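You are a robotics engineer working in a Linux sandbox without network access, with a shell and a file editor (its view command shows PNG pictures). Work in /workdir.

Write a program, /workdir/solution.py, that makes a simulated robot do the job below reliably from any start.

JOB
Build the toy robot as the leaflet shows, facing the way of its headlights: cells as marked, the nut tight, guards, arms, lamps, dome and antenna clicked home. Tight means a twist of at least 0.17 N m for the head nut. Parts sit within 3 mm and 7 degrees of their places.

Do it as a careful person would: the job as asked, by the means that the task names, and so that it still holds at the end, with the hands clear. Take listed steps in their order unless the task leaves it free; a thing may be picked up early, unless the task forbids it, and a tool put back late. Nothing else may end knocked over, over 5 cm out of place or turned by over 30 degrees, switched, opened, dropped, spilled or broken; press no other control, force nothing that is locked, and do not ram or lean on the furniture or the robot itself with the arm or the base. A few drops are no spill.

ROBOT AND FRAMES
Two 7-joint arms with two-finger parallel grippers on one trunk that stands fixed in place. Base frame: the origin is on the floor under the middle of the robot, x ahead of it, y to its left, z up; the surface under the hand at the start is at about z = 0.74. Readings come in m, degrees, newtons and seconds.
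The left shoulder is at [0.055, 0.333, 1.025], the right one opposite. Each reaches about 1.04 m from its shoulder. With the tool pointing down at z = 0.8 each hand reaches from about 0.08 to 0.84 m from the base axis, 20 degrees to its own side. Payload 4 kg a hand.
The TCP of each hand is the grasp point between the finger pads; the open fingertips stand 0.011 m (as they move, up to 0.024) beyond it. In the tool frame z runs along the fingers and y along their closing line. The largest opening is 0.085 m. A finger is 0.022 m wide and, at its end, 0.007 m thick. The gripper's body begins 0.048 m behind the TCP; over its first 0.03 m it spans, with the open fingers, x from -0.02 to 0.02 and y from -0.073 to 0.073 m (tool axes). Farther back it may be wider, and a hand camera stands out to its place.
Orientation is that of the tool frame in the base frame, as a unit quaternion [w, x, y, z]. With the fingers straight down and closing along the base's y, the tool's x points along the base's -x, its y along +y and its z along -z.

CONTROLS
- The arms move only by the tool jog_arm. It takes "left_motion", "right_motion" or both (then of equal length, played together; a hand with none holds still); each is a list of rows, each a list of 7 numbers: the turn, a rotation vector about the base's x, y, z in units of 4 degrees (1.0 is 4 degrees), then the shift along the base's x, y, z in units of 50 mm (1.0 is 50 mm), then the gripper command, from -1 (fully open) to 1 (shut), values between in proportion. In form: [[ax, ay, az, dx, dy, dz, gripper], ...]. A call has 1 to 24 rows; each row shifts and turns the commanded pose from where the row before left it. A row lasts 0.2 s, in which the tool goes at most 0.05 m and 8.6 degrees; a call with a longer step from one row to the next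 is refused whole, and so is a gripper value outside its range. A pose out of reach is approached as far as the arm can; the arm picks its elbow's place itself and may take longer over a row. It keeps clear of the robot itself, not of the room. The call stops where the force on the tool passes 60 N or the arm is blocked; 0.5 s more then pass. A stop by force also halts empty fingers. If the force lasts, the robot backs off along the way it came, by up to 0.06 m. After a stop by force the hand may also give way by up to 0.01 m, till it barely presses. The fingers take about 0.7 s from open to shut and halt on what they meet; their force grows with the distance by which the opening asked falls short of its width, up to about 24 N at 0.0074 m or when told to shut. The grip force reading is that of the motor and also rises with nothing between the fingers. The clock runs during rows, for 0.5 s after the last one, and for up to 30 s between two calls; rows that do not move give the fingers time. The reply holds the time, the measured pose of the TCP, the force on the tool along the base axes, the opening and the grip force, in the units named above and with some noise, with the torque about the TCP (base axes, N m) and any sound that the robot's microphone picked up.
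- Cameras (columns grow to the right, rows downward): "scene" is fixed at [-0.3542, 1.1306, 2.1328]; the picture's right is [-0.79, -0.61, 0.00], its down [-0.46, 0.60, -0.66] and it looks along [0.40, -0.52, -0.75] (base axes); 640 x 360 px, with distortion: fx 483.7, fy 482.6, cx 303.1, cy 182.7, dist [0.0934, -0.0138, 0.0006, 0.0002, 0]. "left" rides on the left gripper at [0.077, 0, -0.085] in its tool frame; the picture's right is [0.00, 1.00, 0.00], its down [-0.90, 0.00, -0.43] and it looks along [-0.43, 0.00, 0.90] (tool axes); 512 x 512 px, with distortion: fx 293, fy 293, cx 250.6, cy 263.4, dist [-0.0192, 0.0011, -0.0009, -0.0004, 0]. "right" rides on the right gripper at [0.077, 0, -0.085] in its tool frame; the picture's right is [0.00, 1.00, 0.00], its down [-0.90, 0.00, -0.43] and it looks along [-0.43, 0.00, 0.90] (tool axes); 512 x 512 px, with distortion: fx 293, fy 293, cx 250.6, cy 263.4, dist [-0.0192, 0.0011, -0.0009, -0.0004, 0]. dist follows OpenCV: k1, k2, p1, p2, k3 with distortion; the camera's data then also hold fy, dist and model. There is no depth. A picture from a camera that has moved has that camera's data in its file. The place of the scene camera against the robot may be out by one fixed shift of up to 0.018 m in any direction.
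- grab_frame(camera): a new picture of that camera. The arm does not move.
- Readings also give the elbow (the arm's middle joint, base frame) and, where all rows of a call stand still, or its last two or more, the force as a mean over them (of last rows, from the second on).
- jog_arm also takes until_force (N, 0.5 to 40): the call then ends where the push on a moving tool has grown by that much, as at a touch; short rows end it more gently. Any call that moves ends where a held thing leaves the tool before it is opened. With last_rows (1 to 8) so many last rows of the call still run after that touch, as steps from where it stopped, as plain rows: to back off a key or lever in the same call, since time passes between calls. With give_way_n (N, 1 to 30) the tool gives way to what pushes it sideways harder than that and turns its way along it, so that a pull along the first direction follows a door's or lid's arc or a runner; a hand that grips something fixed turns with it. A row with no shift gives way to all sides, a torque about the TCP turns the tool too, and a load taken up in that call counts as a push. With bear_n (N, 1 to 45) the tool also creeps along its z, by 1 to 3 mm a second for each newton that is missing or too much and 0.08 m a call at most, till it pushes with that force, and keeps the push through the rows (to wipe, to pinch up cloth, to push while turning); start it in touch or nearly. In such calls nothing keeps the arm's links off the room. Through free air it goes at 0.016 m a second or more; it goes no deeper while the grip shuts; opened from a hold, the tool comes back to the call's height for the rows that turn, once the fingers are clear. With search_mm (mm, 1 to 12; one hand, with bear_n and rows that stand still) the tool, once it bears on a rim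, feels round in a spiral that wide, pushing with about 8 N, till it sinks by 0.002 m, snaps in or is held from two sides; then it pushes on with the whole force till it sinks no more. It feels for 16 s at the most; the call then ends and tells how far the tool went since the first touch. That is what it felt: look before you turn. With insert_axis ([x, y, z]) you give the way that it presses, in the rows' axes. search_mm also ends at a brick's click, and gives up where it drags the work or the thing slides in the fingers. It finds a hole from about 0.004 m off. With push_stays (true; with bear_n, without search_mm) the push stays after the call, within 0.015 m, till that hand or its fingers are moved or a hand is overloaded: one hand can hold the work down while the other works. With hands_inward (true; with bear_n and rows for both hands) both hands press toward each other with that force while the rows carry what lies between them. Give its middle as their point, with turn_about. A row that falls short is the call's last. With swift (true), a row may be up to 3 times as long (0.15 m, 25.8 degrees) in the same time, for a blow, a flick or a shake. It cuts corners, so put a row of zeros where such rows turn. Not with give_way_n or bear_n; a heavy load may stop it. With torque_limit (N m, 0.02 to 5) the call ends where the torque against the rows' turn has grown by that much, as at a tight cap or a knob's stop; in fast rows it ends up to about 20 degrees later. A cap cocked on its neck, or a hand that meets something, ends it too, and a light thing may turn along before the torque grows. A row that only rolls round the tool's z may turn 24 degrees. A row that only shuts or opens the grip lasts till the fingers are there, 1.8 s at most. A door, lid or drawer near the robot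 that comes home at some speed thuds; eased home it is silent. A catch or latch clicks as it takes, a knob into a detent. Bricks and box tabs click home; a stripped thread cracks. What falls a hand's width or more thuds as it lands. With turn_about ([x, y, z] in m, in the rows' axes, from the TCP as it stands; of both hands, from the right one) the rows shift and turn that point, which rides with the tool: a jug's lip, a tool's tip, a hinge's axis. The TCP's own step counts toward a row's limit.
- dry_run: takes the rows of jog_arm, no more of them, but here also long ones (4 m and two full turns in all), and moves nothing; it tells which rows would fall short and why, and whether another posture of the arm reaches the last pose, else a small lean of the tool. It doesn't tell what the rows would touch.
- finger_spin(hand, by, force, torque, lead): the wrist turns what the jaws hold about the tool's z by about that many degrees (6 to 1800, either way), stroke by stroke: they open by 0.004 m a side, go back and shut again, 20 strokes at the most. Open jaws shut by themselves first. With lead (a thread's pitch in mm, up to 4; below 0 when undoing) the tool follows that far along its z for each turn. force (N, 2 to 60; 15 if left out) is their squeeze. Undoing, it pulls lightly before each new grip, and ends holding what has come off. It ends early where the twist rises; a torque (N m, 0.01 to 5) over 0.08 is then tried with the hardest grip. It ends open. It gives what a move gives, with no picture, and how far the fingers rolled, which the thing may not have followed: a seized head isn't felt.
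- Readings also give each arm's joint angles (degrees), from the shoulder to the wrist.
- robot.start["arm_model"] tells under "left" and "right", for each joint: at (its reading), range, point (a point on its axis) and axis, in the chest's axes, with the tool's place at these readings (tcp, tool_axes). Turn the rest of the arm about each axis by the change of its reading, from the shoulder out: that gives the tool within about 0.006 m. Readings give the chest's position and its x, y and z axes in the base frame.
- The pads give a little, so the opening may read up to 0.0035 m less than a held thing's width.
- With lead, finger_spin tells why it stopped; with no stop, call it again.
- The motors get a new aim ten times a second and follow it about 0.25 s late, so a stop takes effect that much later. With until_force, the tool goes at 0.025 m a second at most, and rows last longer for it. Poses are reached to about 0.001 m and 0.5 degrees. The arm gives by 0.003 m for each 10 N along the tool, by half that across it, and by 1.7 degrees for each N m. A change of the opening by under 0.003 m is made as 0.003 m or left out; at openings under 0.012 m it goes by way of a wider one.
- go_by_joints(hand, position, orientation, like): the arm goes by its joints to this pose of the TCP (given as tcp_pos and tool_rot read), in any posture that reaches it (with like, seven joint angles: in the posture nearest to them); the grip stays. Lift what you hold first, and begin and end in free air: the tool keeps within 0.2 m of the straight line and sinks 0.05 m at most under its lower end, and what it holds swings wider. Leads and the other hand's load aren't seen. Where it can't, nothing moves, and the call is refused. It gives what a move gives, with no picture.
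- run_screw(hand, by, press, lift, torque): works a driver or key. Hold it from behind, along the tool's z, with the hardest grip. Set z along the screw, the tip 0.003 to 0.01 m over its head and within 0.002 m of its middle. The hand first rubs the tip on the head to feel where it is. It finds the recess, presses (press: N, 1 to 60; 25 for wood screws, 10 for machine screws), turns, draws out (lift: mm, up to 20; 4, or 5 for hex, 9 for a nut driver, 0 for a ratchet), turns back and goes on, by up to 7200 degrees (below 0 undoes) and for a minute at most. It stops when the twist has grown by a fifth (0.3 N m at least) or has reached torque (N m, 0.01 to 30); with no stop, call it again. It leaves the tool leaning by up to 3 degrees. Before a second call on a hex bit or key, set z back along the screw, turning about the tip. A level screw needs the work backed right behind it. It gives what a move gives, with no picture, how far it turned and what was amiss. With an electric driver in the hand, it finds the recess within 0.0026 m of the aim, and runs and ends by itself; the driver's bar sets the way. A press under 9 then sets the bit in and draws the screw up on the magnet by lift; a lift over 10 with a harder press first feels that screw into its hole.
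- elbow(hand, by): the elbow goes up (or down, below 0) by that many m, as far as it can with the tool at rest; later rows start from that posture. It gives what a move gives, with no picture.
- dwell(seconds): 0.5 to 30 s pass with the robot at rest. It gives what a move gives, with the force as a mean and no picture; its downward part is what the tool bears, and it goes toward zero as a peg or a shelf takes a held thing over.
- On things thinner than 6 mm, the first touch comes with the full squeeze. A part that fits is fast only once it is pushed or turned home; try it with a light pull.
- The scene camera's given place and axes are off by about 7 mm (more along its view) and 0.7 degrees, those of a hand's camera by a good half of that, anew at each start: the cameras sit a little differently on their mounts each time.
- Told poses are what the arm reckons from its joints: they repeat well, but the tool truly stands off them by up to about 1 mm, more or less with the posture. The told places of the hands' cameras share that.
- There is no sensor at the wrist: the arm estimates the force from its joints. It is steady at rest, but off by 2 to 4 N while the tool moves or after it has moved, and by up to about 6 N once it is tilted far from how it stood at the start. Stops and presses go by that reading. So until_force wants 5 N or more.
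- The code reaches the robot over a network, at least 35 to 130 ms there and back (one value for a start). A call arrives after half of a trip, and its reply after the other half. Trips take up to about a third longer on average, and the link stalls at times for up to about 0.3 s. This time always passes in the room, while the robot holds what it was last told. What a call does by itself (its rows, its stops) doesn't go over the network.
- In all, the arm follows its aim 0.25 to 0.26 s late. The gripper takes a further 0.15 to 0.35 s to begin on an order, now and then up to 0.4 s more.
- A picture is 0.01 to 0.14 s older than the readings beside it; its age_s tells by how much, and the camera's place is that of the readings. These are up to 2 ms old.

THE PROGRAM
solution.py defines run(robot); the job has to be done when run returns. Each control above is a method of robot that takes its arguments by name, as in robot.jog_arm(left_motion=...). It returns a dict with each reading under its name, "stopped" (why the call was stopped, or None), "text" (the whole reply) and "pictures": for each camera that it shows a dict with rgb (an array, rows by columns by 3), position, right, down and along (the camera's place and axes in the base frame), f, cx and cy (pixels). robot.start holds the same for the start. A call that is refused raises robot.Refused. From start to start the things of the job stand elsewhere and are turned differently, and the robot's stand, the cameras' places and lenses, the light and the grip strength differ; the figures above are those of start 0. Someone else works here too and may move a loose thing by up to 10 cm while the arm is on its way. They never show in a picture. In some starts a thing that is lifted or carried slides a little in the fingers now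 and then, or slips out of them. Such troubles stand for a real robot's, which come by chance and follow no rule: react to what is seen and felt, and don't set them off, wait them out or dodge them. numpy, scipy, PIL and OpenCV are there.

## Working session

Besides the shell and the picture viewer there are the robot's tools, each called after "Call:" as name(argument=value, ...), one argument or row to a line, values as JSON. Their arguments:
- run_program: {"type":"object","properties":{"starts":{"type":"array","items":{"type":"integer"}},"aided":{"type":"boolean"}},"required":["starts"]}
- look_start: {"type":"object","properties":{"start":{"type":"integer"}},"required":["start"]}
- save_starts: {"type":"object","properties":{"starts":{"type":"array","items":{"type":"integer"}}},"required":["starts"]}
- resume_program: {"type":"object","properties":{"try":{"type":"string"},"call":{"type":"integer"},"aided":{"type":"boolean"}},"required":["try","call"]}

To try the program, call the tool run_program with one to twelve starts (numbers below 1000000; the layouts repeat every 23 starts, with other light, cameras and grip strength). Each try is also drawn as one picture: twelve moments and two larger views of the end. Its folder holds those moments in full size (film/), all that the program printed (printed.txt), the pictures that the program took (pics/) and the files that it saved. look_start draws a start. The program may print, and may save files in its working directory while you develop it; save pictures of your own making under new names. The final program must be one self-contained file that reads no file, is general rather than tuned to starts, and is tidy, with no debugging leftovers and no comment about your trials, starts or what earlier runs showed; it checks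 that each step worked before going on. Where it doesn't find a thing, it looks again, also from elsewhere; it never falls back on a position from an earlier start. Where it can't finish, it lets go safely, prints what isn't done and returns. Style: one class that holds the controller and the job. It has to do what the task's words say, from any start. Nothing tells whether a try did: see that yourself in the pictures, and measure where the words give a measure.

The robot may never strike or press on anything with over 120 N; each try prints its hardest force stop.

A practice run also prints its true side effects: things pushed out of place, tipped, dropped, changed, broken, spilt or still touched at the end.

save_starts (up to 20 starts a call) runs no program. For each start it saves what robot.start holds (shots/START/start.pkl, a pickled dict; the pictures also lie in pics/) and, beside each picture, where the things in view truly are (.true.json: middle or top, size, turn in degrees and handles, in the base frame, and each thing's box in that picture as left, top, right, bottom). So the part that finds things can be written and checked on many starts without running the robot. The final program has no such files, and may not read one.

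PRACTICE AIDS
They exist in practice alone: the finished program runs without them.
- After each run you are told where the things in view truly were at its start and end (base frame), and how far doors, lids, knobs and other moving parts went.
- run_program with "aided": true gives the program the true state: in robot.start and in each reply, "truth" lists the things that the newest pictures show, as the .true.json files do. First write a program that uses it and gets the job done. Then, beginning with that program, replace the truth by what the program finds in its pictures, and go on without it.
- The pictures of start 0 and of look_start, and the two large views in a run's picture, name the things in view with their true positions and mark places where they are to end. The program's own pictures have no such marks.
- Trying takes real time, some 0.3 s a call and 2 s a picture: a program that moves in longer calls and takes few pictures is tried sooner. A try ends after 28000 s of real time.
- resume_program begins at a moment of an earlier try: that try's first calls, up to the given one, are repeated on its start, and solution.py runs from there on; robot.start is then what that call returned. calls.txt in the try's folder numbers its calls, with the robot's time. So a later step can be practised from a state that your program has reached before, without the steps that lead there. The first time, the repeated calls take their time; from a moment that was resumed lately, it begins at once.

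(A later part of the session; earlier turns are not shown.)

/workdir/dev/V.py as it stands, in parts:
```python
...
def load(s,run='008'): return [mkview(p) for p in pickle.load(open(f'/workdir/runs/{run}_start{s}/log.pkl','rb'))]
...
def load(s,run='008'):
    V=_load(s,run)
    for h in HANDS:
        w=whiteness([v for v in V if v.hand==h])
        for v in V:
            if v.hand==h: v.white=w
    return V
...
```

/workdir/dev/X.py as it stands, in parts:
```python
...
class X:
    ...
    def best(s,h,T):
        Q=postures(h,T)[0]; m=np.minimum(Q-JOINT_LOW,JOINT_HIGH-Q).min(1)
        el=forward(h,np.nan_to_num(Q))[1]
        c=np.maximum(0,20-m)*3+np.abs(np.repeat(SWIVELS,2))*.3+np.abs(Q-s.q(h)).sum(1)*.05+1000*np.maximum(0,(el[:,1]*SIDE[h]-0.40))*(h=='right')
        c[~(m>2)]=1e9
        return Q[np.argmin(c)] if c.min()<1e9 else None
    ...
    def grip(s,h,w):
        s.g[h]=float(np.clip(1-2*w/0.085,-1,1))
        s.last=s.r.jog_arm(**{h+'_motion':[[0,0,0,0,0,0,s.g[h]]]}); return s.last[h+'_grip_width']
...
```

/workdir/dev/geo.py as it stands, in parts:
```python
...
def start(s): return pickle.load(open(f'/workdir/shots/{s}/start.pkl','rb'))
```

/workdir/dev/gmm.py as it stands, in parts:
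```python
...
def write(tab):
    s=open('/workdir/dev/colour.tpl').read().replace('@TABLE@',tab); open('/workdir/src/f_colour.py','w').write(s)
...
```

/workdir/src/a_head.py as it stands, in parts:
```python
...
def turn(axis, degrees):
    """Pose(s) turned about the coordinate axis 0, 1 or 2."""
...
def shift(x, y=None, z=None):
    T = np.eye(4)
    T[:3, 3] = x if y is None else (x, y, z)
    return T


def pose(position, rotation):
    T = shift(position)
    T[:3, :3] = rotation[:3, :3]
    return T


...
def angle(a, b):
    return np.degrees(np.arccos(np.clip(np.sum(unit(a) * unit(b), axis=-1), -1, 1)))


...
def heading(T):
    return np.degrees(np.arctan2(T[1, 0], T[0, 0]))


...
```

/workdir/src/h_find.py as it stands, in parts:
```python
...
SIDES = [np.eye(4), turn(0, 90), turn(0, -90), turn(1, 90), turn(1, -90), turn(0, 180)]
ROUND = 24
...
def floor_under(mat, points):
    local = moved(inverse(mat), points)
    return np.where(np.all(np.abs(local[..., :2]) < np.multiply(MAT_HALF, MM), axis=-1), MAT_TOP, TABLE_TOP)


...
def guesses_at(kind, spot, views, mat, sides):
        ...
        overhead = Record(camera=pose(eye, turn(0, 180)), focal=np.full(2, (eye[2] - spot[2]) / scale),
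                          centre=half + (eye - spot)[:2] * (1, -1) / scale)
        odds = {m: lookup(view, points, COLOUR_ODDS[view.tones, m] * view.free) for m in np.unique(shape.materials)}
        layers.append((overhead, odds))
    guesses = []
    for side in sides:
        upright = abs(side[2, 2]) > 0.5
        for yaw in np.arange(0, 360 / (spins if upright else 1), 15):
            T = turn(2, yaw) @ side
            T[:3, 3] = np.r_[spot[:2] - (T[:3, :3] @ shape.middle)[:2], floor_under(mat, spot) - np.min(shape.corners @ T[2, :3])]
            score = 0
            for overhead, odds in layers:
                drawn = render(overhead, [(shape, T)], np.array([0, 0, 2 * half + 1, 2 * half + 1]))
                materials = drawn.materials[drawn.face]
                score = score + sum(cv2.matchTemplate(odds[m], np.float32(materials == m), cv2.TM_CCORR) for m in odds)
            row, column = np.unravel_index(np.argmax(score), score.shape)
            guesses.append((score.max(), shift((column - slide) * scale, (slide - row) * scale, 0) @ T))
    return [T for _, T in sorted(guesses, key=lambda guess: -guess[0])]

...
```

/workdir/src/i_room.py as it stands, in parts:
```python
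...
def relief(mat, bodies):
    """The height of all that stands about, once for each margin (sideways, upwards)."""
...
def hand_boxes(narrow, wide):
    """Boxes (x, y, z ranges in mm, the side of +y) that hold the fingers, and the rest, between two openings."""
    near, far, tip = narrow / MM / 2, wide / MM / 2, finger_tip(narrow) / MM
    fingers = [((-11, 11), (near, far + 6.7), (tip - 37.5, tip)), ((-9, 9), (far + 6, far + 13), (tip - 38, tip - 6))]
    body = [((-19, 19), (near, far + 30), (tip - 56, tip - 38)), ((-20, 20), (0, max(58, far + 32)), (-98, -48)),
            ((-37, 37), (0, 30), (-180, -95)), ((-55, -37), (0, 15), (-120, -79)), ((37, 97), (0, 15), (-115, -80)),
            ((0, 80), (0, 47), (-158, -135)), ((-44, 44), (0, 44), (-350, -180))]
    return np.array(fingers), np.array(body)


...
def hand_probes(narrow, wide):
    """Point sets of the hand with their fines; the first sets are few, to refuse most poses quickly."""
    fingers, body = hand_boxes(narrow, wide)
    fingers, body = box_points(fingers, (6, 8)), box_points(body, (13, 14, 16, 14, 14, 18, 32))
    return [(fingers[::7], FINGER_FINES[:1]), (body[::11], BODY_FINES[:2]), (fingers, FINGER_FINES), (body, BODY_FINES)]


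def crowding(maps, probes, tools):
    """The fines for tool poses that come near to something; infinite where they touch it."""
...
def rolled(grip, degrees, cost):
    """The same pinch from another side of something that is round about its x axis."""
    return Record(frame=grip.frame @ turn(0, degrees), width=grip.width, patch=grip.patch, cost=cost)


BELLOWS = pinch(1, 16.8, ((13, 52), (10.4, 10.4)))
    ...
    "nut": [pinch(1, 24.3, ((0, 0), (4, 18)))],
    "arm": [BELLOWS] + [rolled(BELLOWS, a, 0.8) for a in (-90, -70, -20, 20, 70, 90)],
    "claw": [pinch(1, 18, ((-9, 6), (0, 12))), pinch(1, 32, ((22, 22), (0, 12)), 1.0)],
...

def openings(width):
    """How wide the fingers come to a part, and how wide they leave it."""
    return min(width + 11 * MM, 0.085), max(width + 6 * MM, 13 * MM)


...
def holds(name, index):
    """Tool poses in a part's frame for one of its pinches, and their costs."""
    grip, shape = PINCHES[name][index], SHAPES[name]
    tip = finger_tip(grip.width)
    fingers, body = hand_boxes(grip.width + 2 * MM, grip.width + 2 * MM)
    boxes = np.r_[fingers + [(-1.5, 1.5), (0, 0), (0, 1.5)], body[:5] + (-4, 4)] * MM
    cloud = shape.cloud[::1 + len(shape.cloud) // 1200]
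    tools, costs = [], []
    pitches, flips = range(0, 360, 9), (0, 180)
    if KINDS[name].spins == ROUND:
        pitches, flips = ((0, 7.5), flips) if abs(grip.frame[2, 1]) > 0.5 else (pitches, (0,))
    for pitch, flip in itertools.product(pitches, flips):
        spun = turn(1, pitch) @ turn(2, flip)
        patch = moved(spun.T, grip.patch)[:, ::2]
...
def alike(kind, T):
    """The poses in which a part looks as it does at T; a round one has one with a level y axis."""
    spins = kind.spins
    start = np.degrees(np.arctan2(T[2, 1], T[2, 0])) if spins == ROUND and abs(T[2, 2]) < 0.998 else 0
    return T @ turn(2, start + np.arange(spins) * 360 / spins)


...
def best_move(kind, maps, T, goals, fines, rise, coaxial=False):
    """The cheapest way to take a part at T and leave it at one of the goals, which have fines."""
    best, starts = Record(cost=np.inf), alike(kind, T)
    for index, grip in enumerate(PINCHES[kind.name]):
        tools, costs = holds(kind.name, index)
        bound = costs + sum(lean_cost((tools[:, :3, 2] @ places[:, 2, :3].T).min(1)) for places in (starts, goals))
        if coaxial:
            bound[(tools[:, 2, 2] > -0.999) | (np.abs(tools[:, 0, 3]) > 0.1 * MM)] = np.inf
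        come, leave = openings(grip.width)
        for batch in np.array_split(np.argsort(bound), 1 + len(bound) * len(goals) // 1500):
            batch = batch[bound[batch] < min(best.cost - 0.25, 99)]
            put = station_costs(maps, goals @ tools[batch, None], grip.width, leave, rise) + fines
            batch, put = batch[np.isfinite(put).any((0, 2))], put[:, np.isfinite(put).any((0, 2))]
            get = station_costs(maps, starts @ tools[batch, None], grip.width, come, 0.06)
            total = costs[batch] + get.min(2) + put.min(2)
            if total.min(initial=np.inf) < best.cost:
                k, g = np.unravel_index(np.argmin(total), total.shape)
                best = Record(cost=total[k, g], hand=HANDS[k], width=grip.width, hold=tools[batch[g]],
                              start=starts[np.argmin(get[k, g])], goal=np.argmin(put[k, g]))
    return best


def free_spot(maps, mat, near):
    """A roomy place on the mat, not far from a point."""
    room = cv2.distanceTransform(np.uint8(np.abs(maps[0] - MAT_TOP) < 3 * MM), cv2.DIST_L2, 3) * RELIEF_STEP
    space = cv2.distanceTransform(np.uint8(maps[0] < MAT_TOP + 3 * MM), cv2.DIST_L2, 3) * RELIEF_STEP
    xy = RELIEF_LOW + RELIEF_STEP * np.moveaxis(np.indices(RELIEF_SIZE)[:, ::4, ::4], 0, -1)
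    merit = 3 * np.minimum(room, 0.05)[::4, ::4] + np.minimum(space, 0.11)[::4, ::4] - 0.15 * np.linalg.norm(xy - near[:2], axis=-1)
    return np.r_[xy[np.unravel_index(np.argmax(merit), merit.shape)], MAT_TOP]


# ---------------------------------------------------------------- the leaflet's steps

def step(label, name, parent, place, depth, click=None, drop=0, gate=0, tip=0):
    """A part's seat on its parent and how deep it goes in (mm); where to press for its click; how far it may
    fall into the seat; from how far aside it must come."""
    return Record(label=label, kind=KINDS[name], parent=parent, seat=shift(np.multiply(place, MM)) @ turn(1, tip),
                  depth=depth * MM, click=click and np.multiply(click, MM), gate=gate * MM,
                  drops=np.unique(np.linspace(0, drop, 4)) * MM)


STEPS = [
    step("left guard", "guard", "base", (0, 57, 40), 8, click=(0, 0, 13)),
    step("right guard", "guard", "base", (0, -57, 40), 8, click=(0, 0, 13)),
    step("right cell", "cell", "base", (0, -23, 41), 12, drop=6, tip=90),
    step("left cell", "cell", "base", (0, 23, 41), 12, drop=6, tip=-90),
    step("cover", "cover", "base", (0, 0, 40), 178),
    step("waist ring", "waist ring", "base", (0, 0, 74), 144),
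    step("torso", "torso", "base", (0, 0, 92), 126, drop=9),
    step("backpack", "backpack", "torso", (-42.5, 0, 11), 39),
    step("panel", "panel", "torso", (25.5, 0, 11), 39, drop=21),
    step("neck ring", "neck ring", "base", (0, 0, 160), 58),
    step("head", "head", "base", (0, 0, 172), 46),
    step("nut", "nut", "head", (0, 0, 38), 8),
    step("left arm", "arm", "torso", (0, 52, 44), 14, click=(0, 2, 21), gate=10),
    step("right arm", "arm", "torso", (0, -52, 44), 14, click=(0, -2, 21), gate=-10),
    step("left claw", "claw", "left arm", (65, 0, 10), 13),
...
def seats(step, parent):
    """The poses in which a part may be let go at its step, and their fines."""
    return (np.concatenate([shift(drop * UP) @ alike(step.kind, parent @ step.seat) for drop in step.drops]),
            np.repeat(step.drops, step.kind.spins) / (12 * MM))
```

View /workdir/view/a.png

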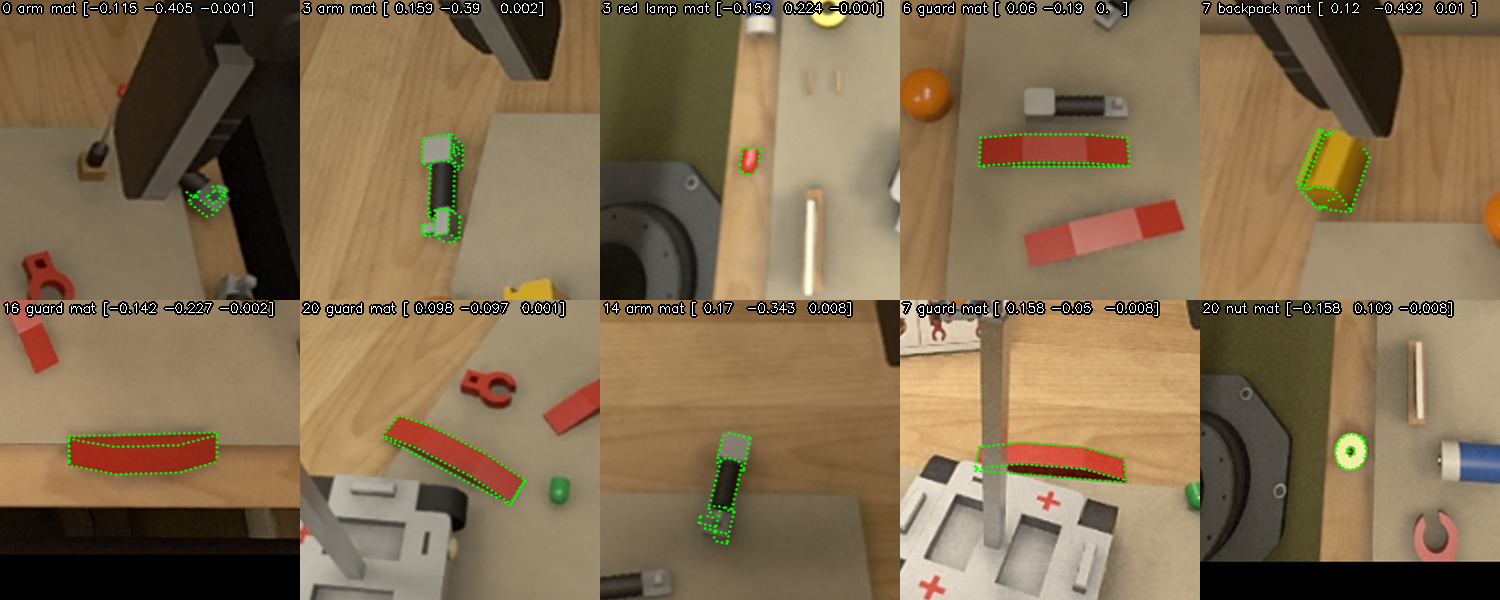

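```bash
cd /workdir/dev; python - <<'E'
s=open('../src/i_room.py').read()
s=s.replace('''    body = [((-19, 19), (near, far + 30), (tip - 56, tip - 38)), ((-20, 20), (0, max(58, far + 32)), (-98, -48)),
            ((-37, 37), (0, 30), (-180, -95)), ((-55, -37), (0, 15), (-120, -79)), ((37, 97), (0, 15), (-115, -80)),
            ((0, 80), (0, 47), (-158, -135)), ((-44, 44), (0, 44), (-350, -180))]''','''    body = [((-19, 19), (near, far + 18), (tip - 60, tip - 38)), ((-14, 14), (far + 18, far + 31), (-60, tip - 44)),
            ((-20, 20), (0, 40), (-98, -48)), ((-14, 14), (40, max(62, far + 31)), (-95, -57)),
            ((-37, 37), (0, 30), (-180, -95)), ((-55, -37), (0, 15), (-120, -79)), ((37, 97), (0, 15), (-115, -80)),
            ((0, 80), (0, 47), (-158, -135)), ((-44, 44), (0, 44), (-350, -180))]''').replace("(13, 14, 16, 14, 14, 18, 32)","(13, 14, 14, 14, 16, 14, 14, 18, 32)").replace("body[:5] + (-4, 4)","body[:7] + (-4, 4)")
s=s.replace('''def openings(width):
    """How wide the fingers come to a part, and how wide they leave it."""
    return min(width + 11 * MM, 0.085), max(width + 6 * MM, 13 * MM)
''','''def openings(width):
    """A roomy and a tight opening of the fingers round a part."""
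    return min(width + 11 * MM, 0.085), max(width + 5.5 * MM, 13 * MM)
''')
s=s.replace("come, leave = openings(grip.width)","roomy, tight = openings(grip.width)").replace("grip.width, leave, rise) + fines","grip.width, tight, rise) + fines - fines.min()")
s=s.replace("grip.width, come, 0.06)","grip.width, tight, 0.06)")
s=s.replace("    return best\n\n\ndef free_spot",'''    best.cost += fines.min()
    if np.isfinite(best.cost):
        best.goal, (roomy, tight) = goals[best.goal], openings(best.width)
        crowds = [crowding(maps, hand_probes(best.width, w), (best.start @ best.hold)[None])[0] for w in (roomy, tight)]
        best.opening = roomy if crowds[0] <= crowds[1] + 0.3 else tight
    return best


def free_spot''')
s=s.replace('''    return np.r_[xy[np.unravel_index(np.argmax(merit), merit.shape)], MAT_TOP]
''','''    return np.r_[xy[np.unravel_index(np.argmax(merit), merit.shape)], MAT_TOP]


def standing(shape, orientation, spot):
    """A shape in the given orientation with its middle over a spot and its lowest point on it."""
    R = orientation[:3, :3]
    return pose(spot - np.r_[(R @ shape.middle)[:2], np.min(shape.corners @ R[2])], R)


def best_stopover(kind, maps, T, spot, onward):
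    """The cheapest way to set a part down at a spot, upright if possible; onward prices what follows from a pose."""
    for side in SIDES[:2 if kind.spins == ROUND else 5]:
        if side is not SIDES[0] and angle(T[2, :3], side[2, :3]) < 45:
            continue
        count = 1 if kind.spins == ROUND and side is SIDES[0] else 6
        rests = [standing(kind.shape, turn(2, yaw) @ side, spot) for yaw in np.arange(count) * 360 / count]
        prices = [onward(rest) if side is SIDES[0] else 0.0 for rest in rests]
        for tips in ([np.eye(4)], [turn(axis, a) for axis in (0, 1) for a in (-18, 18)]):
            options = [(shift(drop * UP) @ standing(kind.shape, variant @ tip, spot), price + drop / (6 * MM), rest)
                       for rest, price in zip(rests, prices) if np.isfinite(price)
                       for variant in (alike(kind, rest)[::2] if kind.spins == ROUND else [rest])
                       for tip in tips for drop in (0, 3 * MM, 7 * MM)]
            if options:
                move = best_move(kind, maps, T, *(np.array([o[k] for o in options]) for k in (0, 1)), 0.06)
                if np.isfinite(move.cost):
                    return move
    return Record(cost=np.inf)
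''').replace("def free_spot(maps, mat, near)","def free_spot(maps, near)")
s=s.replace('''"arm": [BELLOWS] + [rolled(BELLOWS, a, 0.8) for a in (-90, -70, -20, 20, 70, 90)],''','''"arm": [BELLOWS] + [rolled(BELLOWS, a, 0.8) for a in (-90, -68, -45, -22, 22, 45, 68)],''')
open('../src/i_room.py','w').write(s)
s=open('../src/h_find.py').read()
s=s.replace('''            T = turn(2, yaw) @ side
            T[:3, 3] = np.r_[spot[:2] - (T[:3, :3] @ shape.middle)[:2], floor_under(mat, spot) - np.min(shape.corners @ T[2, :3])]
''','''            T = standing(shape, turn(2, yaw) @ side, np.r_[spot[:2], floor_under(mat, spot)])
''')
open('../src/h_find.py','w').write(s)
E
cat > p1.py <<'E'
from d1 import *
def desc(m):
    a,b=m.start@m.hold,m.goal@m.hold
    return '%.1f%s %d/%d'%(m.cost,m.hand[0],angle(a[:3,2],-UP),angle(b[:3,2],-UP)*-np.sign(b[2,0]+1e-9))
def plan_all(s,verbose=True):
    mat,lf,out,cams=pickle.load(open(f'det{s}.pkl','rb')); mat=mat.T
    loose=[f for f in out if f.name!='base']; toy={'base':('base',out[0].T)}; res=[]; t00=time.time()
    for st in STEPS:
        t=time.time(); f=[f for f in loose if f.name==st.kind.name][0]; loose=[g for g in loose if g is not f]
        B=[(LEAFLET,lf.T),(STANDS,mat)]+[(SHAPES[g.name],g.T) for g in loose]+[(SHAPES[n],T) for n,T in toy.values()]
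        maps=relief(mat,B); goals,fines=seats(st,toy[st.parent][1])
        direct=lambda T:best_move(st.kind,maps,T,goals,fines,st.depth+.03,st.label=='nut')
        m=direct(f.T); r=st.label+' '
        toy[st.label]=(f.name,toy[st.parent][1]@st.seat)
        if m.cost<6:
            if verbose or m.cost>4.5: res.append(r+desc(m))
            continue
        v=best_stopover(st.kind,maps,f.T,free_spot(maps,np.array([.42,.05])),lambda T:direct(T).cost)
        res.append(r.upper()+'(%d) direct %.1f via %s %.0fs'%(angle(f.T[:3,2],UP),m.cost,desc(v)+' up%d'%angle(v.goal[:3,2],UP) if np.isfinite(v.cost) else 'NONE',time.time()-t))
    print(s,'%.0fs'%(time.time()-t00),out[0].T[:2,3].round(2),round(heading(out[0].T)),', '.join(res))
if __name__=='__main__':
    for s in map(int,sys.argv[1:]): plan_all(s,s==0)
E
./py p1.py 0 2 3 6 7 9 & ./py p1.py 10 11 12 14 16 20 > /tmp/o2; wait; cat /tmp/o2
```

```text
0 56s [0.46 0.12] -93 left guard 2.1r 9/9, right guard 1.8l 8/9, right cell 2.6r 0/45, left cell 2.1l 16/30, cover 2.5l 26/26, waist ring 2.3l 45/44, torso 1.7l 9/8, backpack 1.3l 0/0, panel 4.5r 9/-8, neck ring 1.3r 0/0, head 0.2l 0/0, nut 1.3r 0/0, LEFT ARM (14) direct inf via 3.0r 18/18 up0 3s, RIGHT ARM (8) direct inf via NONE 42s, left claw 2.4r 8/9, right claw 2.6r 13/-9, green lamp 2.3r 2/0, red lamp 2.7l 0/0, dome 0.9r 0/0, antenna 5.2r 18/18
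2 6s [0.63 0.19] 0 right arm 6.0r 40/-45, RIGHT CLAW (18) direct inf via 4.5l 5/-17 up0 1s, GREEN LAMP (0) direct inf via 4.2r 9/8 up0 1s, RED LAMP (89) direct 7.0 via 7.1r 26/-63 up0 1s
3 18s [0.63 0.06] 2 LEFT ARM (0) direct inf via 2.4r 0/0 up0 1s, RIGHT ARM (89) direct inf via 4.6r 7/-81 up90 14s
6 36s [0.42 0.14] 180 BACKPACK (91) direct inf via 8.3r 19/-53 up17 33s, green lamp 4.7r 8/81
7 11s [0.58 0.02] -14 LEFT GUARD (0) direct inf via 5.1r 0/0 up0 2s, BACKPACK (90) direct inf via 4.4r 36/-54 up0 6s, LEFT ARM (0) direct inf via 2.3r 0/0 up0 1s, green lamp 5.5l 62/26
9 3s [0.52 0.16] -19 green lamp 4.5l 8/-80
10 18s [0.46 0.03] -162 NUT (89) direct inf via 6.0l 46/-44 up0 2s, GREEN LAMP (89) direct inf via 9.1r 17/-53 up17 4s
11 7s [0.53 0.13] 4 NUT (87) direct inf via 5.6r 44/45 up0 2s, LEFT ARM (4) direct inf via 2.4l 5/8 up0 1s, LEFT CLAW (16) direct 6.4 via 4.3r 16/0 up0 1s, RED LAMP (89) direct inf via 7.5l 44/-44 up0 1s
12 4s [0.42 0.02] -179 RED LAMP (89) direct inf via 8.5r 35/-53 up0 1s
14 9s [0.46 0.19] -95 right cell 5.8l 30/45, panel 4.9l 27/26, NUT (88) direct inf via 5.3r 25/-62 up0 2s, RIGHT ARM (92) direct inf via 10.9r 52/55 up0 2s, GREEN LAMP (88) direct inf via 7.0r 25/-62 up0 1s, RED LAMP (84) direct inf via 6.9r 21/-62 up0 1s, ANTENNA (0) direct inf via 4.1r 27/27 up0 1s
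16 44s [0.45 0.14] 75 LEFT GUARD (30) direct inf via NONE 32s, NUT (88) direct inf via 4.9l 34/-53 up0 2s, LEFT ARM (84) direct inf via 7.6r 40/-47 up0 2s, GREEN LAMP (89) direct inf via 7.9r 26/-62 up0 1s, RED LAMP (89) direct inf via NONE 5s
20 14s [0.67 0.06] -155 right guard 5.4l 27/27, NUT (0) direct inf via 2.5l 27/-63 up90 1s, LEFT ARM (8) direct inf via 2.5r 9/-18 up0 1s, GREEN LAMP (89) direct inf via NONE 4s, RED LAMP (89) direct inf via 6.3r 8/-62 up17 4s, ANTENNA (0) direct inf via 3.3l 72/18 up90 1s
```

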